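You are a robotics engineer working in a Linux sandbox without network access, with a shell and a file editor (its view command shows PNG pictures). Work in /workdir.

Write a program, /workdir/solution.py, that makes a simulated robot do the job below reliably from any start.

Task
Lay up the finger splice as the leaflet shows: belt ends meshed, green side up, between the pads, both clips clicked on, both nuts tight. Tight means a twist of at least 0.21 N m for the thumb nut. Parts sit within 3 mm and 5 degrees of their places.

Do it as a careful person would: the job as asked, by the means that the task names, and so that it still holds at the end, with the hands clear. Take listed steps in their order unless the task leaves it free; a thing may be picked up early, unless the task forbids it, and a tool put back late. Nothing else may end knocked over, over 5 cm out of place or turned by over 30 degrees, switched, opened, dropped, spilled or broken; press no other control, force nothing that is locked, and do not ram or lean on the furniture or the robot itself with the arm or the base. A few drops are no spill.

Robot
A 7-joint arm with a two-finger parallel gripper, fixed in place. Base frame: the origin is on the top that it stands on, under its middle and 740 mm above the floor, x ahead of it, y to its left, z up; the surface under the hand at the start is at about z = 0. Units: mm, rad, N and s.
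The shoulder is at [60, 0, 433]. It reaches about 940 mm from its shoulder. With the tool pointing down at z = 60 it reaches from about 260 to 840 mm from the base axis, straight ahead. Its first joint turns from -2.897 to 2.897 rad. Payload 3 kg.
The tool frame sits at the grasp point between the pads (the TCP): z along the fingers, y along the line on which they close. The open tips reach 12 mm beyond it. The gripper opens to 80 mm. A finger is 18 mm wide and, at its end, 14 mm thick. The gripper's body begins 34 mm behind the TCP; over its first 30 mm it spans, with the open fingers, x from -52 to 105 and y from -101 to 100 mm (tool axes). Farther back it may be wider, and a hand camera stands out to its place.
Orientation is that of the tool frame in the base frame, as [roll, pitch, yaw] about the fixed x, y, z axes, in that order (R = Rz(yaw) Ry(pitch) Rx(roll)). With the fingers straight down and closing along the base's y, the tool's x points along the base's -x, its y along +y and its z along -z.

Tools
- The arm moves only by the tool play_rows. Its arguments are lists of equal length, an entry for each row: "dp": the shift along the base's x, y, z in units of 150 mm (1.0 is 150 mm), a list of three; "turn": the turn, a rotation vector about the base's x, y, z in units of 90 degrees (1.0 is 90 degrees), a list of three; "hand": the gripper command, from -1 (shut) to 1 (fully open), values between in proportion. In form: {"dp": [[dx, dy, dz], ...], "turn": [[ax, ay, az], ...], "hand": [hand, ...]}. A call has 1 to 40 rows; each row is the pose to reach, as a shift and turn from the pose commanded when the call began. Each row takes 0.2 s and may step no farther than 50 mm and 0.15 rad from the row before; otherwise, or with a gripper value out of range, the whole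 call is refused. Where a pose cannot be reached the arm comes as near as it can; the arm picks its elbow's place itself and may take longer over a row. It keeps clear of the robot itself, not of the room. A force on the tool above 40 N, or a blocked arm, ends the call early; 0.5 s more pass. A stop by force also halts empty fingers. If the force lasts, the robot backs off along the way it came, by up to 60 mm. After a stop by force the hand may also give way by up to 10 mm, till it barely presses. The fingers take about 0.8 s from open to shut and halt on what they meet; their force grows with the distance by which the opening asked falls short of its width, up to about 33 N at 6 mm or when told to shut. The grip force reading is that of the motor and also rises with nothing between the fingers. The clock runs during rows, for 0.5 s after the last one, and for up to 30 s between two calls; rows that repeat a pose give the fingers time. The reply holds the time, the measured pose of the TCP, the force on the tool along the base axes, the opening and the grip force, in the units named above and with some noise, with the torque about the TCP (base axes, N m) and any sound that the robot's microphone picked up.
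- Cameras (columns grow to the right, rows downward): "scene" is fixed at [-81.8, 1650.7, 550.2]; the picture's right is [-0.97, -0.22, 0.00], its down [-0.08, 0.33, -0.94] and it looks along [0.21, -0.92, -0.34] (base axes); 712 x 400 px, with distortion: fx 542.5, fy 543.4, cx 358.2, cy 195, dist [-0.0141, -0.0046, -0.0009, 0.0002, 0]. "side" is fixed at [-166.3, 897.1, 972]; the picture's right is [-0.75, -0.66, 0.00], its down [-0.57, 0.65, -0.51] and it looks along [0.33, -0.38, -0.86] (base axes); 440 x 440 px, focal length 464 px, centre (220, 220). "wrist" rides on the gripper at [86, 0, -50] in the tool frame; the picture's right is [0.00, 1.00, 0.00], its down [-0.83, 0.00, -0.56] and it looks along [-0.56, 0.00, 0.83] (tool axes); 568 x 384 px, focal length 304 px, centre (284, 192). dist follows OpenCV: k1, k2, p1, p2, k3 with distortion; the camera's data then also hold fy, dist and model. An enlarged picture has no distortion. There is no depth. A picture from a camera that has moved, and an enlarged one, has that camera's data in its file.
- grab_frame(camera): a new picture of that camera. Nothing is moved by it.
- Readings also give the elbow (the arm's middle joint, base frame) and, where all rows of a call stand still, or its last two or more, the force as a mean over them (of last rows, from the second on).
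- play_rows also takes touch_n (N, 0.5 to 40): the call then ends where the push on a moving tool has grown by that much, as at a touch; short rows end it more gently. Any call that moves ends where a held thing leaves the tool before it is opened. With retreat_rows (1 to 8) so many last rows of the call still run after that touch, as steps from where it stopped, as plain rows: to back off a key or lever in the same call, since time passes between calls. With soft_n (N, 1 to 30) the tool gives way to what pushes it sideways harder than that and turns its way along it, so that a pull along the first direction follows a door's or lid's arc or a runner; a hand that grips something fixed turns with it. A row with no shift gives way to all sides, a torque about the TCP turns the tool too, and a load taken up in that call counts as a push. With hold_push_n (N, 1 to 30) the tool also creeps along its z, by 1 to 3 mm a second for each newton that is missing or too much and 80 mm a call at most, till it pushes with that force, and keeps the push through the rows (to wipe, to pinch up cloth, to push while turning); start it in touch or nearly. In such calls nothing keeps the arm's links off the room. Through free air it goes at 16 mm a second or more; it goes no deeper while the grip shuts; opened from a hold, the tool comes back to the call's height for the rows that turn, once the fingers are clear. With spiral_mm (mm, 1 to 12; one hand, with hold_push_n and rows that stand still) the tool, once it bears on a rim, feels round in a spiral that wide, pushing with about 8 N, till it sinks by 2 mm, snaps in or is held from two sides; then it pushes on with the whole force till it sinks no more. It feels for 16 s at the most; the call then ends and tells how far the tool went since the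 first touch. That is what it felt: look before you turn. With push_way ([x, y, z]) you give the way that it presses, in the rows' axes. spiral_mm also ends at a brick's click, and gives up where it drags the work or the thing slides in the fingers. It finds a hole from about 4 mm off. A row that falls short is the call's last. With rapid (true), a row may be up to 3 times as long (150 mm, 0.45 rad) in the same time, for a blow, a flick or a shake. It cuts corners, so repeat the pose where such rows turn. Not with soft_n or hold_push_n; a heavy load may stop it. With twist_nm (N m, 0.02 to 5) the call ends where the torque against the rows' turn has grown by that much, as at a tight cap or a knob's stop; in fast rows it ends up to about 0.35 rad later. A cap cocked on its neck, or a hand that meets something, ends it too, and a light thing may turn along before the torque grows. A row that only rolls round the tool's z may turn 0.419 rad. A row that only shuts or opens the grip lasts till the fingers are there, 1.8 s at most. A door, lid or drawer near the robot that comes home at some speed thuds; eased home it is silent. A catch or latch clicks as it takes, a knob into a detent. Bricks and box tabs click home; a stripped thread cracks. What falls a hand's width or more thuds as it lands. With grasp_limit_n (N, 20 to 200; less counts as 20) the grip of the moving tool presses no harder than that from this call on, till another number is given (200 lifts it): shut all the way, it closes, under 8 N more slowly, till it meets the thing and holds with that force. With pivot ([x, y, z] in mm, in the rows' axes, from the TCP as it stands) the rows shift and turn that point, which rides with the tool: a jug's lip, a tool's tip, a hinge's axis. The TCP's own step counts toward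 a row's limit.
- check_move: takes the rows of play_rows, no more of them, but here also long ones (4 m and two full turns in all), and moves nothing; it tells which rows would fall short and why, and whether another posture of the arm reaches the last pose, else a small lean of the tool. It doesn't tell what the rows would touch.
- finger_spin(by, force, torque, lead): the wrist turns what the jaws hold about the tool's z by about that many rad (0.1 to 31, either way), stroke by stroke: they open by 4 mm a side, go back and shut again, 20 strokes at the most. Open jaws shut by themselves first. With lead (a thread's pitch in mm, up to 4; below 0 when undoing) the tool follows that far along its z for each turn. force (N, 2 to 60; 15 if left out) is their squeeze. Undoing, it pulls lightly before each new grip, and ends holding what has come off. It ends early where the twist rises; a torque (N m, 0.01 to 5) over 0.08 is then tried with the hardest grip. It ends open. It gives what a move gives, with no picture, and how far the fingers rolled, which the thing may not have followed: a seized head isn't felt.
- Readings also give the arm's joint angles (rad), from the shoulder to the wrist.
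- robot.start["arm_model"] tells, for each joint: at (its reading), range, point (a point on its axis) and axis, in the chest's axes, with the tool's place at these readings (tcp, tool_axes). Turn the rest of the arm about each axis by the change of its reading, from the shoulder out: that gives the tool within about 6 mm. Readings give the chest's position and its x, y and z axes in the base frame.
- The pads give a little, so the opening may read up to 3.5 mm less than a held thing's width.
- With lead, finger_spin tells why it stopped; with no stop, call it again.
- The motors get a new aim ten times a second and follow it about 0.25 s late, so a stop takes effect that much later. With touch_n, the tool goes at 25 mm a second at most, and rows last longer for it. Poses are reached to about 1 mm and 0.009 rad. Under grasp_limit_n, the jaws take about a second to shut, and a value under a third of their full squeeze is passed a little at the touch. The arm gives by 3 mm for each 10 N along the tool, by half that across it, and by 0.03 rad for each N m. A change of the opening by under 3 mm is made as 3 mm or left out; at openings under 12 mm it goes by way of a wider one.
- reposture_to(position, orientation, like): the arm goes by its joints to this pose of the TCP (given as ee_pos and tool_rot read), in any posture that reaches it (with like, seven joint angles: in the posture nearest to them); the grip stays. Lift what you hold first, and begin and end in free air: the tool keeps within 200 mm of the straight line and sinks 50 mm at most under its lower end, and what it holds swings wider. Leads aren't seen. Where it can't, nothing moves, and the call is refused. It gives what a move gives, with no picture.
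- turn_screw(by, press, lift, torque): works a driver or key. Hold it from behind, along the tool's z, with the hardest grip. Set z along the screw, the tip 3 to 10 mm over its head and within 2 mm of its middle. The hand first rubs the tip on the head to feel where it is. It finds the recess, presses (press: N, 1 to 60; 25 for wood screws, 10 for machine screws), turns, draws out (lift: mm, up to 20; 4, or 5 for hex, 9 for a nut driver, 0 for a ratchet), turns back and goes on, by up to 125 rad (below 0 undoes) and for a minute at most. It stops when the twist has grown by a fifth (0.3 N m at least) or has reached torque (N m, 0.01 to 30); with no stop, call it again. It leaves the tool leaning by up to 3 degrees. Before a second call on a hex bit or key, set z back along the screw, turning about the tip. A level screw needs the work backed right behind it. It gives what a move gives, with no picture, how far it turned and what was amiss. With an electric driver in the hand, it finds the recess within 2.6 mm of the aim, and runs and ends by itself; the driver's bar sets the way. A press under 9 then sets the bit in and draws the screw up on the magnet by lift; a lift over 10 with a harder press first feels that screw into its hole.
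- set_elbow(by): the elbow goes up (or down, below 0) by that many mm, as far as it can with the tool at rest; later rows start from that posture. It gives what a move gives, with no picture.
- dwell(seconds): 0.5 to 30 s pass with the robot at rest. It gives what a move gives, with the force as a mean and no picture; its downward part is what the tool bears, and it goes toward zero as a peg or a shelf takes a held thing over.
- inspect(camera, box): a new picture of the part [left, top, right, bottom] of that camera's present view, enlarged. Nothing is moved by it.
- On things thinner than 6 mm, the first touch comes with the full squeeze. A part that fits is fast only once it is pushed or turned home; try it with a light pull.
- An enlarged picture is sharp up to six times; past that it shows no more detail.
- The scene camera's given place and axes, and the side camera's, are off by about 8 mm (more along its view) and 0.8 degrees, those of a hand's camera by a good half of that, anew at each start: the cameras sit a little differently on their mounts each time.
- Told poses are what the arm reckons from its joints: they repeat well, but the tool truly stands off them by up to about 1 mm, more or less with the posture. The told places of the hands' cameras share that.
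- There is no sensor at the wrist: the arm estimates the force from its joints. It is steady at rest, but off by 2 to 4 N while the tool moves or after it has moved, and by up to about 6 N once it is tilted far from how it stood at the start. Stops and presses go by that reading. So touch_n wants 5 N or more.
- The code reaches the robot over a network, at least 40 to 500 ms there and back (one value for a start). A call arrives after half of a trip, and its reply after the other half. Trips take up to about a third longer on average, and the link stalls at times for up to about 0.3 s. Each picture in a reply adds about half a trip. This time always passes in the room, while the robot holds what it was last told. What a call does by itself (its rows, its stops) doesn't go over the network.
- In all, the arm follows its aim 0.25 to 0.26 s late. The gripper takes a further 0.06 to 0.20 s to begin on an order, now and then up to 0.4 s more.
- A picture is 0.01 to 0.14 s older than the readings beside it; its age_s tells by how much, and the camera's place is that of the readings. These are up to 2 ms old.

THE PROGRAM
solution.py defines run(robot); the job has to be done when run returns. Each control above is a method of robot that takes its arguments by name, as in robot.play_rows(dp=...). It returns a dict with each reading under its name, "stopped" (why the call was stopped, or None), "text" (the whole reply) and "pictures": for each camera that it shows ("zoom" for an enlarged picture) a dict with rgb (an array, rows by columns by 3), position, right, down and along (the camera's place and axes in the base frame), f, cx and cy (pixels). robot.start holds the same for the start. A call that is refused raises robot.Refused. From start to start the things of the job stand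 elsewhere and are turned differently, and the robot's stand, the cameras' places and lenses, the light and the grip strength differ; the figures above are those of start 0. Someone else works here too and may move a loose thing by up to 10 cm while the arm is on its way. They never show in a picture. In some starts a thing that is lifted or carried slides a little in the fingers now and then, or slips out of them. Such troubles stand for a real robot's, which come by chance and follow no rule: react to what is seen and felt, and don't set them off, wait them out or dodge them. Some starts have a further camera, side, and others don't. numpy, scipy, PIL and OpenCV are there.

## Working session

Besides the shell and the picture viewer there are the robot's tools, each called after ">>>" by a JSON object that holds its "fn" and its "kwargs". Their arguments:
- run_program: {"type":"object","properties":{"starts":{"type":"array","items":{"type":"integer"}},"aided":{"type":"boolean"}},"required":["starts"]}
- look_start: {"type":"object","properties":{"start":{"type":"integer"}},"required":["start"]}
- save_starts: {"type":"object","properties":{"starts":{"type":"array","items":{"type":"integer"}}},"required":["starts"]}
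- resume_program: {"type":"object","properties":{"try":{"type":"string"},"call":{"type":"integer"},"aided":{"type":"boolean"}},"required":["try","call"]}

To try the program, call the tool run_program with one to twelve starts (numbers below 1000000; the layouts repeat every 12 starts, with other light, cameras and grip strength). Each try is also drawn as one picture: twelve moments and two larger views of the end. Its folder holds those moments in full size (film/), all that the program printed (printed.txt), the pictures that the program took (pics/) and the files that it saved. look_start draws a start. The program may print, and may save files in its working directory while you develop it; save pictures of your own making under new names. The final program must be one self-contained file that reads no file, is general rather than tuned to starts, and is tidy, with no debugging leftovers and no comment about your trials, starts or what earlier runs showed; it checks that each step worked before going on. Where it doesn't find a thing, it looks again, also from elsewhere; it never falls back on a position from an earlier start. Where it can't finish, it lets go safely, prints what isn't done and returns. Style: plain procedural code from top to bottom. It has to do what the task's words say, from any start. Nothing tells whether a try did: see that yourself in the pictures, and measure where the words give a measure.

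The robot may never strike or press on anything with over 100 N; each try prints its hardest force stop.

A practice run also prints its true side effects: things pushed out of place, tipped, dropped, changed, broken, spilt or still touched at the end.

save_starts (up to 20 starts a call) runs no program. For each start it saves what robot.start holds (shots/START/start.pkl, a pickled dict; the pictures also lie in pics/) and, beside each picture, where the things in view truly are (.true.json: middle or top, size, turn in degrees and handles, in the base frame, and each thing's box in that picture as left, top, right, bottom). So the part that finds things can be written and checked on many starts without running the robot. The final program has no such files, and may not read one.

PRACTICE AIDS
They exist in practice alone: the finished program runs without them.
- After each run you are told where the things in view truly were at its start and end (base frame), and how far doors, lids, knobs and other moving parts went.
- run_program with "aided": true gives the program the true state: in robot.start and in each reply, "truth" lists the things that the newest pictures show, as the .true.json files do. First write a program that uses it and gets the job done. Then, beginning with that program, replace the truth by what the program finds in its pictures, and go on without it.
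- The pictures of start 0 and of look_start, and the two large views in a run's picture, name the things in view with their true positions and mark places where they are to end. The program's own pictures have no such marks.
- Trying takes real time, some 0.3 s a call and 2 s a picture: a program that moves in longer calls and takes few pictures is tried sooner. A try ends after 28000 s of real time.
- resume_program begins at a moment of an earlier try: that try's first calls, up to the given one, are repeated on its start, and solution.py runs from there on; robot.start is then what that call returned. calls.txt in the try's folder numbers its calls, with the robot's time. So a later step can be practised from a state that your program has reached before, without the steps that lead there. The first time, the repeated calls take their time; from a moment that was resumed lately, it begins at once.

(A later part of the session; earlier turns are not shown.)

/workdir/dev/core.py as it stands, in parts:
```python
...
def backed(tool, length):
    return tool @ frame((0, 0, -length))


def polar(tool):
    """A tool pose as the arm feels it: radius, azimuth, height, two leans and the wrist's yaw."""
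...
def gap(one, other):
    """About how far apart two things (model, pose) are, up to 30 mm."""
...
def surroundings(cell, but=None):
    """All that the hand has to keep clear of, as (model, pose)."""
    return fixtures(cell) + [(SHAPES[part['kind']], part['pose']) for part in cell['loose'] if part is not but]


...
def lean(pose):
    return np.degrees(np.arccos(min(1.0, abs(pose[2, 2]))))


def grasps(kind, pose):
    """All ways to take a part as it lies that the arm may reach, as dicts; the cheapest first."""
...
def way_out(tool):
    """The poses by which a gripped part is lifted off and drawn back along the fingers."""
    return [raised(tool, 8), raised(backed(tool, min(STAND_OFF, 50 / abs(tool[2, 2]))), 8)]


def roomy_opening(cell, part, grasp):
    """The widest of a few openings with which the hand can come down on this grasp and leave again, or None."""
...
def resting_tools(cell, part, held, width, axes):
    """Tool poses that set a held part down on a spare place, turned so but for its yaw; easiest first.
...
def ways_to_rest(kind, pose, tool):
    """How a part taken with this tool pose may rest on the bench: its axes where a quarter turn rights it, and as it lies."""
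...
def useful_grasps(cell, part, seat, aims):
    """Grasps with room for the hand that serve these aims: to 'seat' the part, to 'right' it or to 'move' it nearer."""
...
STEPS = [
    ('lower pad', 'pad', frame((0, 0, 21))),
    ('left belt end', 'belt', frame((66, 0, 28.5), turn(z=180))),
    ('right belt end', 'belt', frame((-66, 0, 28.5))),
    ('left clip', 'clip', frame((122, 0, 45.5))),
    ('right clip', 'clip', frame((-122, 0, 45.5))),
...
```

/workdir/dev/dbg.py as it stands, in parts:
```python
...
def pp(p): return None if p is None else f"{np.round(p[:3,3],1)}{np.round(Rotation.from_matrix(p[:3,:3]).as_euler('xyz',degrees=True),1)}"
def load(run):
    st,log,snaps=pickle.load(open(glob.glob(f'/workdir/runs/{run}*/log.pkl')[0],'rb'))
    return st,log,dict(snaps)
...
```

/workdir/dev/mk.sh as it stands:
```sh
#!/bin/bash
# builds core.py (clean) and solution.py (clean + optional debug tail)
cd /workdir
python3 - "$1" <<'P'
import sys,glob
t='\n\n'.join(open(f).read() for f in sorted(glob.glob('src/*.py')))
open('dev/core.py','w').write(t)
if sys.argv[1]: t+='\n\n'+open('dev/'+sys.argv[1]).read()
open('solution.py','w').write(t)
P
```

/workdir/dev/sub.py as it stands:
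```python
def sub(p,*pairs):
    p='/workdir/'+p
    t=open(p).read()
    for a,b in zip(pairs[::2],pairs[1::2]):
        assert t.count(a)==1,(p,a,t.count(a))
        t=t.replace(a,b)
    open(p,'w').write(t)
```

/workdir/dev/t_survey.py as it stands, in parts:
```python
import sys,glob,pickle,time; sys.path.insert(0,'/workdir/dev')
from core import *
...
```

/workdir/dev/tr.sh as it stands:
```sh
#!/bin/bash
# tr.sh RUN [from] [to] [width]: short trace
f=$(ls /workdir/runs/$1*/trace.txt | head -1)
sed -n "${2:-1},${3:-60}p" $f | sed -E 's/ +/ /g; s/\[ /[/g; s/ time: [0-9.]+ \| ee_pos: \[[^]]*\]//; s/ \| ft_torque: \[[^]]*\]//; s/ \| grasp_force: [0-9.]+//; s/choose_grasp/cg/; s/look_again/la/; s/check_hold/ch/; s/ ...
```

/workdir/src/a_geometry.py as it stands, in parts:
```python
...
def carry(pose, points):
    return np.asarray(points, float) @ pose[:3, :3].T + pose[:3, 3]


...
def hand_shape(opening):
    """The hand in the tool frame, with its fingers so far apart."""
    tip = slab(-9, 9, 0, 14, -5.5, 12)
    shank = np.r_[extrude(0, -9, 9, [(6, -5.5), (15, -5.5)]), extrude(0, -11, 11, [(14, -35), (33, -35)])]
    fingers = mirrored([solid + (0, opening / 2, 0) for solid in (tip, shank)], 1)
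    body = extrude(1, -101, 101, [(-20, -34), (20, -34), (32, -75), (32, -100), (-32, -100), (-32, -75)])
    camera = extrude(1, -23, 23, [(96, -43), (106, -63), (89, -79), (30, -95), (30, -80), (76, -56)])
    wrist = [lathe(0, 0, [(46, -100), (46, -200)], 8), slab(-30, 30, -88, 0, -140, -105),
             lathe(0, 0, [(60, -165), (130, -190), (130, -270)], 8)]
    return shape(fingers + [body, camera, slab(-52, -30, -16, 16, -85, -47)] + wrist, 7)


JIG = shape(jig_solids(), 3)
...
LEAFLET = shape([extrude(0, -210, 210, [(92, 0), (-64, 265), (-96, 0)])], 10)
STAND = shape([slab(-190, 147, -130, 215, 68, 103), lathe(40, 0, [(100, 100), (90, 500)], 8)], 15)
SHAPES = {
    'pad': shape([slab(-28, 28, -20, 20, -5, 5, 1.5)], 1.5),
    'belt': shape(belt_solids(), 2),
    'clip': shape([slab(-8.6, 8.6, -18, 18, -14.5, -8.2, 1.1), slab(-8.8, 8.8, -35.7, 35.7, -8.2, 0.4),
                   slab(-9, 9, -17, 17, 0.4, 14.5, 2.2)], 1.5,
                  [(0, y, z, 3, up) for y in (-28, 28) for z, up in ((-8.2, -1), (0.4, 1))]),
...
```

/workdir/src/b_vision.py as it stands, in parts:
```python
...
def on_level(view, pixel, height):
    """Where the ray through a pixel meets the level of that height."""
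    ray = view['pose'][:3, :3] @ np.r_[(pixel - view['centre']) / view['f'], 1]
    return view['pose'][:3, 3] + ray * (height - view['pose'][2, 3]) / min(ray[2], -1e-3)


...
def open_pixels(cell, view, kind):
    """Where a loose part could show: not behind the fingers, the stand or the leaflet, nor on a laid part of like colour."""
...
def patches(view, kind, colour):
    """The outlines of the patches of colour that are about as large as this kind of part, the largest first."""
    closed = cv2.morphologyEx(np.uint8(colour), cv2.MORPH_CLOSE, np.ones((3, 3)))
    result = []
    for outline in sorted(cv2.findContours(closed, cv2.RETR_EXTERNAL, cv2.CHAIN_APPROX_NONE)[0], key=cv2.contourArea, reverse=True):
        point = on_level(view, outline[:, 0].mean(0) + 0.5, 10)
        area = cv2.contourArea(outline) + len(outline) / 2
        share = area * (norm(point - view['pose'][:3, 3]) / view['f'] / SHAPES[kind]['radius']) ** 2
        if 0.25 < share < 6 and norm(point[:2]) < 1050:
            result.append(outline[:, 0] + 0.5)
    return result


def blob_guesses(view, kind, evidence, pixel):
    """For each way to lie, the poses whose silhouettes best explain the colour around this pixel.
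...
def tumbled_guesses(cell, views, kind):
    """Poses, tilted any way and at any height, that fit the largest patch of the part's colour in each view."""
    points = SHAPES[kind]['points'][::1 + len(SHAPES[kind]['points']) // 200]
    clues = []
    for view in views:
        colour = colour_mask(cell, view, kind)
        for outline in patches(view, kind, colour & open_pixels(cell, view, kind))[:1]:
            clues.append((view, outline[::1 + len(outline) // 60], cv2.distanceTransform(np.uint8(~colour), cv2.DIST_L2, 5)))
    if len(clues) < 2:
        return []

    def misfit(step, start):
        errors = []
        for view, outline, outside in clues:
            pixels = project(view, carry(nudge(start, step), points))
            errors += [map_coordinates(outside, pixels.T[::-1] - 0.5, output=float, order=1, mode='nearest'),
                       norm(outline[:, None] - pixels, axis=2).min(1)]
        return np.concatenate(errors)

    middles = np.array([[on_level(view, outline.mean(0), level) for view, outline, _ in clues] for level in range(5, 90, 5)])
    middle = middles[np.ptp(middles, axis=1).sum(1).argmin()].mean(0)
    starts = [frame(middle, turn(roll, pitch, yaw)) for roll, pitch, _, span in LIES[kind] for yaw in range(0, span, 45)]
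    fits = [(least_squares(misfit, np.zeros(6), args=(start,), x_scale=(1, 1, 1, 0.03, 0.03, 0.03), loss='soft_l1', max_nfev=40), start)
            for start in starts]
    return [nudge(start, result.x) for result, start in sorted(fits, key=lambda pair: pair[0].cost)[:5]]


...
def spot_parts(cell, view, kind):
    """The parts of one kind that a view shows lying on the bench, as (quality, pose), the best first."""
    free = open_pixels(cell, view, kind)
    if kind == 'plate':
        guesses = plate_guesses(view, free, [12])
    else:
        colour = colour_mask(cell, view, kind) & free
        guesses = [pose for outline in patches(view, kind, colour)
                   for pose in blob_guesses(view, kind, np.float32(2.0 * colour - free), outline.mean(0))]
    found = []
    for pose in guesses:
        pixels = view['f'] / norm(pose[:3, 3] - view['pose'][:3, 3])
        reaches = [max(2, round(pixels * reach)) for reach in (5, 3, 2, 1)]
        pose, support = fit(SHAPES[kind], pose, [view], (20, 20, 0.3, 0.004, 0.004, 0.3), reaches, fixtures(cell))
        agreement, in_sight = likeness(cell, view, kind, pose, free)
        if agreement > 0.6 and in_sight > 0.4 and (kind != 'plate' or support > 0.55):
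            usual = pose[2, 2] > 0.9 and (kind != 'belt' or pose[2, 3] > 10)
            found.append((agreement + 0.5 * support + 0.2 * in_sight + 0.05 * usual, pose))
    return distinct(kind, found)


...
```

```bash
cd /workdir; cat > /tmp/e4.py <<'E'
import sys; sys.path.insert(0,'/workdir/dev')
from sub import sub
sub('src/b_vision.py',"(kind != 'plate' or support > 0.55)","(kind != 'plate' or support > 0.68)",
'''    """The outlines of the patches of colour that are about as large as this kind of part, the largest first."""
    closed = cv2.morphologyEx(np.uint8(colour), cv2.MORPH_CLOSE, np.ones((3, 3)))
    result = []
    for outline in sorted(cv2.findContours(closed, cv2.RETR_EXTERNAL, cv2.CHAIN_APPROX_NONE)[0], key=cv2.contourArea, reverse=True):
        point = on_level(view, outline[:, 0].mean(0) + 0.5, 10)
        area = cv2.contourArea(outline) + len(outline) / 2
        share = area * (norm(point - view['pose'][:3, 3]) / view['f'] / SHAPES[kind]['radius']) ** 2
        if 0.25 < share < 6 and norm(point[:2]) < 1050:
            result.append(outline[:, 0] + 0.5)
    return result
''','''    """The patches of colour that are about as large as this kind of part, as (middle, mask); the largest first."""
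    _, labels, stats, centres = cv2.connectedComponentsWithStats(cv2.morphologyEx(np.uint8(colour), cv2.MORPH_CLOSE, np.ones((3, 3))))
    result = []
    for label in 1 + np.argsort(-stats[1:, cv2.CC_STAT_AREA]):
        point = on_level(view, centres[label] + 0.5, 10)
        share = stats[label, cv2.CC_STAT_AREA] * (norm(point - view['pose'][:3, 3]) / view['f'] / SHAPES[kind]['radius']) ** 2
        if 0.25 < share < 6 and norm(point[:2]) < 1050:
            result.append((centres[label] + 0.5, np.uint8(labels == label)))
    return result
''',
'''        for outline in patches(view, kind, colour & open_pixels(cell, view, kind))[:1]:
''','''        for _, patch in patches(view, kind, colour & open_pixels(cell, view, kind))[:1]:
            outline = cv2.findContours(patch, cv2.RETR_EXTERNAL, cv2.CHAIN_APPROX_NONE)[0][0][:, 0] + 0.5
''',
'''        guesses = [pose for outline in patches(view, kind, colour)
                   for pose in blob_guesses(view, kind, np.float32(2.0 * colour - free), outline.mean(0))]
''','''        guesses = [pose for middle, _ in patches(view, kind, colour)
                   for pose in blob_guesses(view, kind, np.float32(2.0 * colour - free), middle)]
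''')
E
python3 /tmp/e4.py; dev/mk.sh tail.py; python3 dev/t_survey.py 12 14 15 16 20 22 2>&1 | cut -c1-170
cat > /tmp/t8.py <<'E'
import sys; sys.path.insert(0,'/workdir/dev')
from dbg import *
seat={k:s for _,k,s in STEPS[::-1]}
for s in range(12,24):
    c=pickle.load(open(f'/workdir/runs/020_start{s}/cell_0.pkl','rb'));M=dict(SHAPES,STAND=STAND,LEAFLET=LEAFLET)
    for k in('tall','laid'): c[k]=[(M[m],p) for m,p in c[k]]
    line=f'{s} spare {len(c["spare"])}'
    t=time.time()
    for part in c['loose']:
        for aim in ('seat','right','move'):
            g=next(useful_grasps(c,part,seat[part['kind']],(aim,)),None)
            if g: break
        line+=f" | {part['kind'][:2]} "+(f"{aim[0]} w{g['width']:.0f} l{lean(g['tool']):.0f} c{g['cost']:.0f}" if g else 'NONE')
    print(line,round(time.time()-t))
E
python3 /tmp/t8.py
```

```text
12  pa 1.60/3 pa 1.60/2 !!belt 1/2 be 1.51/2 cl 1.43/4 cl 1.40/3 pl 1.72/4 nu 1.43/3 nu 1.40/3 7.1
14  pa 1.67/6 pa 1.67/6 be 1.55/2 be 1.54/10 !!clip 3/2 cl 1.49/6 cl 1.46/16 cl 1.45/18 pl 1.72/5 nu 1.51/5 nu 1.50/7 8.1
15  pa 1.64/10 pa 1.62/9 be 1.51/16 be 1.47/20 cl 1.40/21/tilt90/z14 cl 1.38/14 pl 1.62/10 nu 1.50/8 nu 1.48/11 11.5
16  pa 1.64/9 pa 1.63/9 be 1.53/12 be 1.53/26/yaw179 !!clip 3/2 cl 1.44/9/tilt90/z15 cl 1.44/11/tilt90/z15 cl 1.36/10 pl 1.72/10 nu 1.50/9 nu 1.49/9 9.8
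20  pa 1.61/10 pa 1.58/10 be 1.47/5 be 1.44/3 cl 1.43/7 cl 1.31/7 pl 1.69/8 nu 1.46/9 nu 1.45/9 8.4
22  pa 1.61/7 pa 1.61/6 be 1.49/6 be 0.95/37/yaw41 cl 1.46/3/tilt90/z15 cl 1.37/12 pl 1.68/12 nu 1.48/8 nu 1.45/8 8.8
12 spare 12 | pa s w56 l10 c1 | pa m w40 l15 c12 | be s w40 l0 c0 | cl s w34 l0 c0 | cl s w34 l0 c0 | pl s w50 l5 c0 | nu s w30 l0 c0 | nu s w30 l0 c2 1
13 spare 12 | pa s w56 l10 c1 | pa s w56 l5 c0 | be s w40 l10 c1 | be s w40 l20 c3 | cl m w34 l10 c2 | cl m w29 l0 c10 | pl s w50 l0 c0 | nu s w30 l0 c0 | nu s w30 l0 c0 1
14 spare 11 | pa s w56 l10 c4 | pa s w56 l10 c1 | be s w40 l0 c0 | be s w40 l0 c0 | cl m w34 l25 c4 | cl m w29 l0 c10 | pl s w50 l0 c0 | nu m w30 l15 c1 | nu s w30 l0 c1 1
15 spare 11 | pa m w40 l10 c11 | pa NONE | be s w40 l5 c0 | be s w40 l5 c0 | cl m w29 l0 c10 | cl m w29 l20 c12 | pl s w50 l0 c0 | nu s w30 l0 c1 | nu m w30 l10 c1 2
16 spare 7 | pa s w56 l10 c1 | pa s w56 l10 c4 | be s w40 l0 c0 | be s w40 l0 c0 | cl m w29 l0 c10 | cl s w34 l10 c4 | pl s w50 l0 c0 | nu s w30 l0 c0 | nu m w30 l10 c1 1
17 spare 11 | pa m w40 l25 c12 | pa s w56 l10 c4 | be s w40 l0 c0 | be s w40 l0 c0 | cl m w29 l0 c10 | cl m w29 l33 c14 | pl s w50 l0 c0 | nu s w30 l0 c2 | nu m w30 l10 c1 1
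18 spare 7 | pa m w56 l38 c5 | pa m w56 l52 c4 | be s w40 l0 c0 | be s w40 l0 c0 | cl s w34 l0 c0 | cl r w34 l30 c15 | pl s w50 l0 c0 | nu m w30 l15 c1 | nu s w30 l0 c1 2
19 spare 13 | pa s w56 l10 c3 | pa m w56 l25 c2 | be s w40 l10 c1 | be s w40 l15 c1 | cl s w34 l0 c0 | cl m w34 l20 c16 | pl s w50 l0 c0 | nu s w30 l0 c1 | nu s w30 l0 c0 1
20 spare 13 | pa s w56 l5 c0 | pa m w40 l15 c13 | be s w40 l10 c1 | be s w40 l20 c2 | cl s w34 l0 c0 | cl r w34 l30 c14 | pl s w50 l0 c0 | nu s w30 l0 c0 | nu m w30 l10 c1 1
21 spare 11 | pa m w40 l38 c13 | pa s w56 l5 c0 | be s w40 l0 c0 | be s w40 l5 c0 | cl r w34 l30 c18 | cl s w34 l0 c0 | pl s w50 l0 c0 | nu s w30 l0 c0 | nu s w30 l0 c1 1
22 spare 10 | pa s w56 l0 c1 | pa m w40 l45 c14 | be s w40 l0 c0 | be s w40 l0 c0 | cl m w34 l0 c2 | cl m w72 l33 c18 | pl s w50 l0 c0 | nu s w30 l0 c0 | nu m w30 l15 c1 2
23 spare 6 | pa s w56 l10 c1 | pa s w56 l0 c0 | be s w40 l0 c0 | be s w40 l0 c0 | cl m w18 l33 c13 | cl m w29 l33 c13 | pl s w50 l10 c1 | nu s w30 l0 c0 | nu m w30 l10 c1 2
```

```bash
cd /workdir; cat > /tmp/t9.py <<'E'
import sys; sys.path.insert(0,'/workdir/dev')
from dbg import *
for s,i in ((15,1),(18,0),(18,1),(17,0),(22,1)):
    c=pickle.load(open(f'/workdir/runs/020_start{s}/cell_0.pkl','rb'));M=dict(SHAPES,STAND=STAND,LEAFLET=LEAFLET)
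    for k in('tall','laid'): c[k]=[(M[m],p) for m,p in c[k]]
    part=c['loose'][i];print(s,pp(part['pose']))
    rows=[]
    for g in grasps('pad',part['pose']):
        hand=hand_shape(g['width']+8)
        tools=[backed(g['tool'],b) for b in (0,15,40,95)]+way_out(g['tool'])
        gs=min(gap((hand,t),(STAND,np.eye(4))) for t in tools)
        oth=min((round(gap((hand,t),(SHAPES[p['kind']],p['pose'])),1),p['kind']) for t in tools for p in c['loose'] if p is not part)
        low=carry(g['tool'],hand['corners'])[:,2].min()
        rows.append((round(gs,1),round(low,1),*oth,g['width'],round(g['cost'],1),np.round(polar(g['tool'])*[1,1,1,57.3,57.3,1]).astype(int).tolist()))
    for r in sorted(rows,reverse=True)[:5]: print('  ',*r)
E
python3 /tmp/t9.py
```

```text
15 [184.5 -50.    5. ][ 0.  -0.  51.7]
   8.8 3.1 13.3 nut 56 6.4 [146, -23, 19, 14, 53, -15]
   7.2 4.5 16.9 nut 56 6.1 [146, -23, 19, 14, 50, -15]
   5.4 3.1 16.2 nut 56 4.6 [138, -22, 19, 15, 53, -16]
   4.3 4.5 20.0 nut 56 4.3 [138, -22, 19, 14, 50, -16]
   3.3 4.5 22.0 nut 56 5.6 [146, -23, 19, 12, 43, -15]
18 [190.   21.3   5. ][ 0.   0.  60.8]
   17.7 3.1 23.5 plate 56 6.4 [142, 6, 19, 32, 45, -35]
   15.8 4.5 26.4 pad 56 6.1 [142, 6, 19, 30, 42, -35]
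   11.1 4.5 26.4 pad 56 5.6 [141, 6, 19, 26, 37, -35]
   10.6 3.1 24.9 plate 56 4.6 [135, 8, 19, 34, 44, -38]
   8.4 4.5 26.4 pad 56 4.3 [135, 8, 19, 32, 41, -38]
18 [ 142.  -132.4    5. ][-0.   0.  68.2]
   12.8 3.1 8.7 nut 56 6.4 [166, -56, 19, -31, 46, 34]
   10.8 4.5 11.1 nut 56 6.1 [166, -56, 19, -29, 43, 34]
   9.8 3.1 11.8 nut 56 4.6 [159, -57, 19, -32, 45, 36]
   7.9 4.5 14.7 nut 56 4.3 [159, -57, 19, -30, 42, 36]
   7.0 4.5 16.7 nut 56 5.6 [166, -56, 19, -25, 37, 34]
17 [192.2  30.6   5. ][ -0.    0.  -14.4]
   30.0 4.5 12.2 pad 40 14.1 [152, 10, 19, 12, 27, 156]
   30.0 4.5 9.2 pad 40 15.9 [153, 10, 19, 21, 48, -24]
   30.0 3.2 12.2 pad 40 14.4 [152, 10, 19, 14, 30, 156]
   30.0 3.1 8.3 pad 40 16.2 [153, 10, 19, 22, 50, -24]
   27.0 4.5 12.3 pad 40 13.7 [152, 10, 19, 10, 23, 156]
22 [211.  106.7   5. ][ 0.   0.  40.9]
   17.8 3.1 -2.5 pad 40 16.2 [205, 36, 19, -5, 55, 5]
   17.1 4.5 4.3 pad 40 15.4 [204, 36, 19, -4, 45, 5]
   17.1 4.5 -0.3 pad 40 15.9 [204, 36, 19, -5, 52, 5]
   15.6 4.5 10.4 pad 40 14.8 [204, 36, 20, -3, 38, 5]
   13.0 3.1 4.4 pad 40 14.6 [189, 35, 19, -5, 55, 6]
```

```bash
cd /workdir; cat > /tmp/t10.py <<'E'
import sys; sys.path.insert(0,'/workdir/dev')
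from dbg import *
c=pickle.load(open(f'/workdir/runs/020_start15/cell_0.pkl','rb'));M=dict(SHAPES,STAND=STAND,LEAFLET=LEAFLET)
for k in('tall','laid'): c[k]=[(M[m],p) for m,p in c[k]]
part=c['loose'][1]
names={id(m):k for k,m in dict(M,JIG=JIG).items()}
for g in grasps('pad',part['pose']):
    if lean(g['tool'])>50 and g['width']==56:
        held=inv(g['tool'])@part['pose']
        hand=hand_shape(64);tools=[backed(g['tool'],b) for b in (0,15,40,95)]+way_out(g['tool'])
        print(round(g['cost'],1),roomy_opening(c,part,g),len(list(resting_tools(c,part,held,56,ways_to_rest('pad',part['pose'],g['tool'])[1][0]))),
          sorted((round(min(gap((hand,t),o) for t in tools),1),names[id(o[0])]) for o in surroundings(c,part))[:3])
E
python3 /tmp/t10.py
```

```text
4.3 None 30 [(np.float64(4.3), 'STAND'), (np.float64(13.5), 'LEAFLET'), (np.float64(20.0), 'nut')]
4.6 None 26 [(np.float64(3.7), 'LEAFLET'), (np.float64(5.4), 'STAND'), (np.float64(16.2), 'nut')]
6.1 None 29 [(np.float64(7.2), 'STAND'), (np.float64(8.9), 'LEAFLET'), (np.float64(16.9), 'nut')]
6.1 None 32 [(np.float64(-2.8), 'STAND'), (np.float64(20.9), 'LEAFLET'), (np.float64(21.8), 'nut')]
6.4 None 24 [(np.float64(-1.8), 'LEAFLET'), (np.float64(8.8), 'STAND'), (np.float64(13.3), 'nut')]
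6.4 None 28 [(np.float64(-0.2), 'STAND'), (np.float64(9.6), 'LEAFLET'), (np.float64(17.7), 'nut')]
```

```bash
cd /workdir; python3 - <<'E'
import sys; sys.path.insert(0,'/workdir/dev')
from sub import sub
sub('src/a_geometry.py',"[(60, -165), (130, -190), (130, -270)]","[(55, -150), (85, -175), (85, -250), (50, -265)]")
E
dev/mk.sh tail.py; python3 /tmp/t8.py | grep -c NONE
```

```text
0
```

>>> {"fn": "run_program", "kwargs": {"starts": [13,14,15,16,17,18,19,20,21,22,23,12]}}

```text
start 13: the program ran to its end; ended at 1108 s after 384 calls; force stops 0; side effects: none; picture: runs/021_start13/film.png
truly, at the start (base frame, mm): fingered belt end middle [616.0, 545.0, 17.0], turned -102.0 degrees; silicone pad middle [287.0, 198.0, 5.0], turned -92.0 degrees; fingered belt end middle [688.0, 529.0, 17.0], turned -102.0 degrees; silicone pad middle [319.0, 9.0, 5.0], turned -107.0 degrees; pressure plate middle [568.0, 98.0, 6.0], turned 14.0 degrees; hold-down clip middle [726.0, 391.0, 9.0], turned 33.0 degrees; thumb nut middle [459.0, -42.0, 9.0], turned -121.0 degrees; hold-down clip middle [726.0, 276.0, 9.0], turned -24.0 degrees; thumb nut middle [415.0, -88.0, 9.0], turned -151.0 degrees; leaflet middle [739.0, -7.0, 133.0], turned -136.0 degrees
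truly, at the end (base frame, mm): fingered belt end middle [528.0, 273.0, 28.0], turned -135.0 degrees; silicone pad middle [481.0, 226.0, 36.0], turned 45.0 degrees; fingered belt end middle [435.0, 180.0, 28.0], turned 45.0 degrees; silicone pad middle [481.0, 226.0, 21.0], turned 45.0 degrees; pressure plate middle [481.0, 226.0, 47.0], turned 45.0 degrees; hold-down clip middle [567.0, 312.0, 46.0], turned 45.0 degrees; thumb nut middle [515.0, 192.0, 62.0], turned -68.0 degrees; hold-down clip middle [395.0, 140.0, 46.0], turned 45.0 degrees; thumb nut middle [447.0, 260.0, 62.0], turned -80.0 degrees; leaflet middle [739.0, -7.0, 133.0], turned -136.0 degrees
The splice is laid up.

start 14: the program ran to its end; ended at 1032 s after 317 calls; force stops 0; side effects: none; picture: runs/021_start14/film.png
truly, at the start (base frame, mm): fingered belt end middle [559.0, 470.0, 17.0], turned -121.0 degrees; silicone pad middle [239.0, 20.0, 5.0], turned -132.0 degrees; fingered belt end middle [622.0, 432.0, 17.0], turned -121.0 degrees; silicone pad middle [277.0, -66.0, 5.0], turned -153.0 degrees; pressure plate middle [258.0, -286.0, 6.0], turned -25.0 degrees; hold-down clip middle [709.0, 267.0, 9.0], turned -134.0 degrees; thumb nut middle [320.0, -137.0, 9.0], turned 162.0 degrees; hold-down clip middle [834.0, 274.0, 14.0], turned -135.0 degrees; thumb nut middle [229.0, -123.0, 9.0], turned -108.0 degrees; leaflet middle [641.0, -87.0, 133.0], turned -146.0 degrees
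truly, at the end (base frame, mm): fingered belt end middle [434.0, 108.0, 28.0], turned 45.0 degrees; silicone pad middle [481.0, 156.0, 21.0], turned 45.0 degrees; fingered belt end middle [528.0, 202.0, 28.0], turned -135.0 degrees; silicone pad middle [481.0, 156.0, 36.0], turned 45.0 degrees; pressure plate middle [481.0, 155.0, 47.0], turned -135.0 degrees; hold-down clip middle [395.0, 69.0, 46.0], turned 45.0 degrees; thumb nut middle [447.0, 189.0, 62.0], turned -117.0 degrees; hold-down clip middle [567.0, 242.0, 46.0], turned -135.0 degrees; thumb nut middle [515.0, 122.0, 62.0], turned -115.0 degrees; leaflet middle [641.0, -90.0, 133.0], turned -146.0 degrees; belt rest middle [595.0, 459.0, 7.0], turned -121.0 degrees
The splice is laid up.

start 15: the program ran to its end; ended at 1218 s after 385 calls; force stops 1, the hardest at 40 N; side effects: none; picture: runs/021_start15/film.png
truly, at the start (base frame, mm): fingered belt end middle [681.0, 431.0, 17.0], turned -141.0 degrees; silicone pad middle [244.0, 128.0, 5.0], turned -162.0 degrees; fingered belt end middle [727.0, 373.0, 17.0], turned -141.0 degrees; silicone pad middle [187.0, -52.0, 5.0], turned -128.0 degrees; pressure plate middle [435.0, -66.0, 6.0], turned 161.0 degrees; hold-down clip middle [681.0, 221.0, 9.0], turned 45.0 degrees; thumb nut middle [353.0, -21.0, 9.0], turned -142.0 degrees; hold-down clip middle [807.0, 302.0, 9.0], turned -80.0 degrees; thumb nut middle [308.0, -50.0, 9.0], turned -165.0 degrees; leaflet middle [668.0, -120.0, 133.0], turned -140.0 degrees
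truly, at the end (base frame, mm): fingered belt end middle [434.0, 109.0, 28.0], turned 45.0 degrees; silicone pad middle [481.0, 156.0, 21.0], turned 45.0 degrees; fingered belt end middle [528.0, 202.0, 28.0], turned -135.0 degrees; silicone pad middle [481.0, 156.0, 36.0], turned 45.0 degrees; pressure plate middle [481.0, 156.0, 47.0], turned -135.0 degrees; hold-down clip middle [567.0, 242.0, 46.0], turned 45.0 degrees; thumb nut middle [515.0, 122.0, 62.0], turned -118.0 degrees; hold-down clip middle [395.0, 69.0, 46.0], turned 45.0 degrees; thumb nut middle [447.0, 189.0, 62.0], turned -110.0 degrees; leaflet middle [668.0, -120.0, 133.0], turned -140.0 degrees; belt rest middle [710.0, 408.0, 7.0], turned -141.0 degrees
The splice is laid up.

start 16: the program ran to its end; ended at 3315 s after 724 calls; force stops 1, the hardest at 40 N; side effects: none; picture: runs/021_start16/film.png
truly, at the start (base frame, mm): fingered belt end middle [585.0, 331.0, 17.0], turned -146.0 degrees; silicone pad middle [256.0, -143.0, 5.0], turned -110.0 degrees; fingered belt end middle [626.0, 269.0, 17.0], turned -146.0 degrees; silicone pad middle [137.0, -175.0, 5.0], turned -143.0 degrees; pressure plate middle [445.0, -78.0, 6.0], turned -75.0 degrees; hold-down clip middle [623.0, 47.0, 9.0], turned -34.0 degrees; thumb nut middle [334.0, -225.0, 9.0], turned -170.0 degrees; hold-down clip middle [820.0, 270.0, 9.0], turned 16.0 degrees; thumb nut middle [186.0, -212.0, 9.0], turned 158.0 degrees; leaflet middle [745.0, -93.0, 133.0], turned -138.0 degrees
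truly, at the end (base frame, mm): fingered belt end middle [363.0, 38.0, 28.0], turned 45.0 degrees; silicone pad middle [410.0, 85.0, 21.0], turned -135.0 degrees; fingered belt end middle [457.0, 132.0, 28.0], turned -135.0 degrees; silicone pad middle [410.0, 85.0, 36.0], turned -135.0 degrees; pressure plate middle [410.0, 85.0, 47.0], turned 45.0 degrees; hold-down clip middle [496.0, 171.0, 46.0], turned 45.0 degrees; thumb nut middle [444.0, 51.0, 62.0], turned -143.0 degrees; hold-down clip middle [324.0, -1.0, 46.0], turned 45.0 degrees; thumb nut middle [186.0, -212.0, 9.0], turned 158.0 degrees; belt rest middle [613.0, 305.0, 7.0], turned -146.0 degrees; leaflet middle [745.0, -93.0, 133.0], turned -138.0 degrees
Stopped: the nut would not go in. Not done: back nut, front nut

start 17: the program ran to its end; ended at 1058 s after 357 calls; force stops 0; side effects: none; picture: runs/021_start17/film.png
truly, at the start (base frame, mm): fingered belt end middle [608.0, 409.0, 17.0], turned -108.0 degrees; silicone pad middle [193.0, 31.0, 5.0], turned -14.0 degrees; fingered belt end middle [679.0, 386.0, 17.0], turned -108.0 degrees; silicone pad middle [225.0, -55.0, 5.0], turned -113.0 degrees; pressure plate middle [540.0, -26.0, 6.0], turned 155.0 degrees; hold-down clip middle [775.0, 190.0, 9.0], turned 50.0 degrees; thumb nut middle [311.0, -67.0, 9.0], turned -105.0 degrees; hold-down clip middle [818.0, 344.0, 9.0], turned -46.0 degrees; thumb nut middle [243.0, -138.0, 9.0], turned -168.0 degrees; belt rest middle [646.0, 406.0, 7.0], turned -108.0 degrees; leaflet middle [757.0, -61.0, 133.0], turned -134.0 degrees
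truly, at the end (base frame, mm): fingered belt end middle [528.0, 202.0, 28.0], turned -135.0 degrees; silicone pad middle [480.0, 155.0, 21.0], turned -135.0 degrees; fingered belt end middle [434.0, 109.0, 28.0], turned 45.0 degrees; silicone pad middle [481.0, 155.0, 36.0], turned -135.0 degrees; pressure plate middle [481.0, 156.0, 47.0], turned -135.0 degrees; hold-down clip middle [567.0, 242.0, 46.0], turned 45.0 degrees; thumb nut middle [515.0, 122.0, 62.0], turned 163.0 degrees; hold-down clip middle [395.0, 69.0, 46.0], turned 45.0 degrees; thumb nut middle [447.0, 189.0, 62.0], turned -104.0 degrees; belt rest middle [645.0, 406.0, 7.0], turned -108.0 degrees; leaflet middle [757.0, -61.0, 133.0], turned -134.0 degrees
The splice is laid up.

start 18: the program ran to its end; ended at 1549 s after 627 calls; force stops 0; side effects: none; picture: runs/021_start18/film.png
truly, at the start (base frame, mm): fingered belt end middle [598.0, 355.0, 17.0], turned -154.0 degrees; silicone pad middle [191.0, 23.0, 5.0], turned -119.0 degrees; fingered belt end middle [630.0, 288.0, 17.0], turned -154.0 degrees; silicone pad middle [143.0, -133.0, 5.0], turned 68.0 degrees; pressure plate middle [464.0, -50.0, 6.0], turned 30.0 degrees; hold-down clip middle [576.0, 98.0, 14.0], turned -158.0 degrees; thumb nut middle [244.0, -213.0, 9.0], turned -133.0 degrees; hold-down clip middle [680.0, 125.0, 9.0], turned 108.0 degrees; thumb nut middle [98.0, -221.0, 9.0], turned 137.0 degrees; leaflet middle [612.0, -234.0, 133.0], turned -135.0 degrees
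truly, at the end (base frame, mm): fingered belt end middle [364.0, 38.0, 28.0], turned 45.0 degrees; silicone pad middle [410.0, 85.0, 21.0], turned 45.0 degrees; fingered belt end middle [457.0, 132.0, 28.0], turned -135.0 degrees; silicone pad middle [410.0, 85.0, 36.0], turned -135.0 degrees; pressure plate middle [410.0, 85.0, 47.0], turned 45.0 degrees; hold-down clip middle [496.0, 171.0, 46.0], turned -135.0 degrees; thumb nut middle [444.0, 51.0, 62.0], turned -113.0 degrees; hold-down clip middle [324.0, -1.0, 46.0], turned 45.0 degrees; thumb nut middle [376.0, 119.0, 62.0], turned -21.0 degrees; belt rest middle [622.0, 324.0, 7.0], turned -154.0 degrees
The splice is laid up.

start 19: the program ran to its end; ended at 1227 s after 811 calls; force stops 1, the hardest at 40 N; side effects: none; picture: runs/021_start19/film.png
truly, at the start (base frame, mm): fingered belt end middle [131.0, 784.0, 17.0], turned -109.0 degrees; silicone pad middle [78.0, 310.0, 5.0], turned -125.0 degrees; fingered belt end middle [201.0, 760.0, 17.0], turned -109.0 degrees; silicone pad middle [192.0, 77.0, 5.0], turned -101.0 degrees; pressure plate middle [372.0, 382.0, 6.0], turned -131.0 degrees; hold-down clip middle [369.0, 687.0, 14.0], turned -95.0 degrees; thumb nut middle [290.0, 155.0, 9.0], turned -4.0 degrees; hold-down clip middle [432.0, 738.0, 9.0], turned -81.0 degrees; thumb nut middle [414.0, 133.0, 9.0], turned -124.0 degrees; belt rest middle [169.0, 781.0, 7.0], turned -109.0 degrees
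truly, at the end (base frame, mm): fingered belt end middle [229.0, 517.0, 28.0], turned -90.0 degrees; silicone pad middle [230.0, 451.0, 21.0], turned -90.0 degrees; fingered belt end middle [230.0, 385.0, 28.0], turned 90.0 degrees; silicone pad middle [230.0, 450.0, 36.0], turned 90.0 degrees; pressure plate middle [230.0, 450.0, 47.0], turned -90.0 degrees; hold-down clip middle [230.0, 572.0, 46.0], turned -90.0 degrees; thumb nut middle [47.0, 469.0, 9.0], turned -7.0 degrees; hold-down clip middle [230.0, 328.0, 46.0], turned 90.0 degrees; thumb nut middle [278.0, 450.0, 62.0], turned -25.0 degrees; belt rest middle [168.0, 781.0, 7.0], turned -109.0 degrees
Stopped: the nut would not go in. Not done: back nut, front nut

start 20: the program ran to its end; ended at 1006 s after 342 calls; force stops 1, the hardest at 40 N; side effects: none; picture: runs/021_start20/film.png
truly, at the start (base frame, mm): fingered belt end middle [590.0, 573.0, 17.0], turned -111.0 degrees; silicone pad middle [268.0, 229.0, 5.0], turned -96.0 degrees; fingered belt end middle [659.0, 547.0, 17.0], turned -111.0 degrees; silicone pad middle [186.0, 142.0, 5.0], turned -155.0 degrees; pressure plate middle [508.0, 109.0, 6.0], turned -106.0 degrees; hold-down clip middle [633.0, 301.0, 14.0], turned -136.0 degrees; thumb nut middle [375.0, -5.0, 9.0], turned -123.0 degrees; hold-down clip middle [715.0, 413.0, 9.0], turned -94.0 degrees; thumb nut middle [281.0, 13.0, 9.0], turned -167.0 degrees; leaflet middle [785.0, 97.0, 133.0], turned -133.0 degrees
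truly, at the end (base frame, mm): fingered belt end middle [528.0, 344.0, 28.0], turned -135.0 degrees; silicone pad middle [481.0, 298.0, 21.0], turned 45.0 degrees; fingered belt end middle [434.0, 250.0, 28.0], turned 45.0 degrees; silicone pad middle [481.0, 297.0, 36.0], turned -135.0 degrees; pressure plate middle [481.0, 297.0, 47.0], turned -135.0 degrees; hold-down clip middle [567.0, 383.0, 46.0], turned -135.0 degrees; thumb nut middle [515.0, 263.0, 62.0], turned -98.0 degrees; hold-down clip middle [395.0, 211.0, 46.0], turned 45.0 degrees; thumb nut middle [447.0, 331.0, 62.0], turned -31.0 degrees; belt rest middle [628.0, 568.0, 7.0], turned -111.0 degrees; leaflet middle [785.0, 97.0, 133.0], turned -133.0 degrees
The splice is laid up.

start 21: the program ran to its end; ended at 835 s after 300 calls; force stops 0; side effects: none; picture: runs/021_start21/film.png
truly, at the start (base frame, mm): fingered belt end middle [757.0, -105.0, 17.0], turned -146.0 degrees; silicone pad middle [230.0, -246.0, 5.0], turned -151.0 degrees; fingered belt end middle [799.0, -166.0, 17.0], turned -146.0 degrees; silicone pad middle [144.0, -150.0, 5.0], turned -54.0 degrees; pressure plate middle [374.0, -372.0, 6.0], turned -110.0 degrees; hold-down clip middle [687.0, -305.0, 14.0], turned -158.0 degrees; thumb nut middle [152.0, -337.0, 9.0], turned -151.0 degrees; hold-down clip middle [714.0, -389.0, 9.0], turned 61.0 degrees; thumb nut middle [119.0, -271.0, 9.0], turned -162.0 degrees
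truly, at the end (base frame, mm): fingered belt end middle [384.0, -230.0, 28.0], turned 0.0 degrees; silicone pad middle [450.0, -230.0, 36.0], turned 0.0 degrees; fingered belt end middle [517.0, -230.0, 28.0], turned 180.0 degrees; silicone pad middle [450.0, -230.0, 21.0], turned 0.0 degrees; pressure plate middle [450.0, -230.0, 47.0], turned 0.0 degrees; hold-down clip middle [328.0, -230.0, 46.0], turned -180.0 degrees; thumb nut middle [450.0, -278.0, 62.0], turned -158.0 degrees; hold-down clip middle [572.0, -230.0, 46.0], turned 0.0 degrees; thumb nut middle [450.0, -182.0, 62.0], turned -162.0 degrees; leaflet middle [428.0, -561.0, 133.0], turned 175.0 degrees; belt rest middle [785.0, -131.0, 7.0], turned -145.0 degrees
The splice is laid up.

start 22: the program ran to its end; ended at 1066 s after 435 calls; force stops 0; side effects: none; picture: runs/021_start22/film.png
truly, at the start (base frame, mm): fingered belt end middle [591.0, 470.0, 17.0], turned -124.0 degrees; silicone pad middle [319.0, 153.0, 5.0], turned -168.0 degrees; fingered belt end middle [652.0, 429.0, 17.0], turned -124.0 degrees; silicone pad middle [211.0, 109.0, 5.0], turned -139.0 degrees; pressure plate middle [521.0, -31.0, 6.0], turned 115.0 degrees; hold-down clip middle [766.0, 171.0, 9.0], turned -77.0 degrees; thumb nut middle [354.0, -172.0, 9.0], turned -146.0 degrees; hold-down clip middle [840.0, 309.0, 9.0], turned 50.0 degrees; thumb nut middle [239.0, -109.0, 9.0], turned -149.0 degrees; belt rest middle [626.0, 457.0, 7.0], turned -124.0 degrees
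truly, at the end (base frame, mm): fingered belt end middle [528.0, 202.0, 28.0], turned -135.0 degrees; silicone pad middle [481.0, 156.0, 21.0], turned -135.0 degrees; fingered belt end middle [435.0, 109.0, 28.0], turned 45.0 degrees; silicone pad middle [481.0, 156.0, 36.0], turned 45.0 degrees; pressure plate middle [481.0, 156.0, 47.0], turned -135.0 degrees; hold-down clip middle [567.0, 242.0, 46.0], turned 45.0 degrees; thumb nut middle [515.0, 122.0, 62.0], turned -119.0 degrees; hold-down clip middle [395.0, 69.0, 46.0], turned 45.0 degrees; thumb nut middle [447.0, 190.0, 62.0], turned -101.0 degrees; belt rest middle [627.0, 456.0, 7.0], turned -124.0 degrees; leaflet middle [747.0, -69.0, 133.0], turned -132.0 degrees
The splice is laid up.

start 23: the program ran to its end; ended at 1082 s after 334 calls; force stops 1, the hardest at 40 N; side effects: none; picture: runs/021_start23/film.png
truly, at the start (base frame, mm): fingered belt end middle [758.0, -187.0, 17.0], turned 177.0 degrees; silicone pad middle [219.0, -228.0, 5.0], turned 107.0 degrees; fingered belt end middle [754.0, -261.0, 17.0], turned 177.0 degrees; silicone pad middle [64.0, -331.0, 5.0], turned 171.0 degrees; pressure plate middle [271.0, -24.0, 6.0], turned -109.0 degrees; hold-down clip middle [674.0, -435.0, 14.0], turned 167.0 degrees; thumb nut middle [233.0, -297.0, 9.0], turned 177.0 degrees; hold-down clip middle [767.0, -414.0, 9.0], turned 30.0 degrees; thumb nut middle [5.0, -230.0, 9.0], turned -7.0 degrees
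truly, at the end (base frame, mm): fingered belt end middle [384.0, -230.0, 28.0], turned 0.0 degrees; silicone pad middle [451.0, -230.0, 21.0], turned -180.0 degrees; fingered belt end middle [516.0, -230.0, 28.0], turned 180.0 degrees; silicone pad middle [450.0, -230.0, 36.0], turned 0.0 degrees; pressure plate middle [451.0, -230.0, 47.0], turned 0.0 degrees; hold-down clip middle [572.0, -230.0, 46.0], turned 0.0 degrees; thumb nut middle [450.0, -278.0, 62.0], turned 153.0 degrees; hold-down clip middle [328.0, -230.0, 46.0], turned 0.0 degrees; thumb nut middle [450.0, -182.0, 62.0], turned 9.0 degrees; leaflet middle [378.0, -494.0, 133.0], turned -170.0 degrees; belt rest middle [765.0, -226.0, 7.0], turned 177.0 degrees
The splice is laid up.

start 12: the program ran to its end; ended at 950 s after 265 calls; force stops 0; side effects: none; picture: runs/021_start12/film.png
truly, at the start (base frame, mm): fingered belt end middle [119.0, 717.0, 17.0], turned -51.0 degrees; silicone pad middle [131.0, 269.0, 5.0], turned -39.0 degrees; fingered belt end middle [176.0, 763.0, 17.0], turned -51.0 degrees; silicone pad middle [242.0, 49.0, 5.0], turned 158.0 degrees; pressure plate middle [376.0, -34.0, 6.0], turned 65.0 degrees; hold-down clip middle [363.0, 694.0, 14.0], turned -77.0 degrees; thumb nut middle [379.0, 233.0, 9.0], turned -58.0 degrees; hold-down clip middle [348.0, 619.0, 14.0], turned -118.0 degrees; thumb nut middle [274.0, 154.0, 9.0], turned -57.0 degrees; belt rest middle [142.0, 747.0, 7.0], turned -51.0 degrees
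truly, at the end (base frame, mm): fingered belt end middle [230.0, 517.0, 28.0], turned -90.0 degrees; silicone pad middle [230.0, 450.0, 21.0], turned -90.0 degrees; fingered belt end middle [230.0, 385.0, 28.0], turned 90.0 degrees; silicone pad middle [229.0, 450.0, 36.0], turned -90.0 degrees; pressure plate middle [230.0, 450.0, 47.0], turned -90.0 degrees; hold-down clip middle [230.0, 328.0, 46.0], turned -90.0 degrees; thumb nut middle [278.0, 450.0, 62.0], turned 43.0 degrees; hold-down clip middle [230.0, 572.0, 46.0], turned -90.0 degrees; thumb nut middle [182.0, 450.0, 62.0], turned 13.0 degrees; belt rest middle [143.0, 748.0, 7.0], turned -51.0 degrees; leaflet middle [567.0, 428.0, 133.0], turned -101.0 degrees
The splice is laid up.
```

```bash
cd /workdir; ls runs | tail -20; wc -l src/*.py; cat dev/trf.sh; cat dev/mk.sh
```

```text
020_start17
020_start18
020_start19
020_start20
020_start21
020_start22
020_start23
021_start12
021_start13
021_start14
021_start15
021_start16
021_start17
021_start18
021_start19
021_start20
021_start21
021_start22
021_start23
tmp
  180 src/a_geometry.py
  391 src/b_vision.py
  208 src/c_arm.py
   87 src/d_survey.py
  153 src/e_plan.py
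  374 src/f_job.py
 1393 total
#!/bin/bash
# trf.sh RUN from to width [pattern to drop]
mkdir -p /workdir/runs/tmp; grep -v -E "${5:-choose_grasp|local_jig|TOUCH|STEP}" $(ls /workdir/runs/$1*/trace.txt | head -1) | sed 's/stopped in row [0-9]*: the force on the tool changed.*/TOUCH/' > /workdir/runs/tmp/trace.txt; /workdir/dev/tr.sh tmp $2 $3 $4
#!/bin/bash
# builds core.py (clean) and solution.py (clean + optional debug tail)
cd /workdir
python3 - "$1" <<'P'
import sys,glob
t='\n\n'.join(open(f).read() for f in sorted(glob.glob('src/*.py')))
open('dev/core.py','w').write(t)
if sys.argv[1]: t+='\n\n'+open('dev/'+sys.argv[1]).read()
open('solution.py','w').write(t)
P
```

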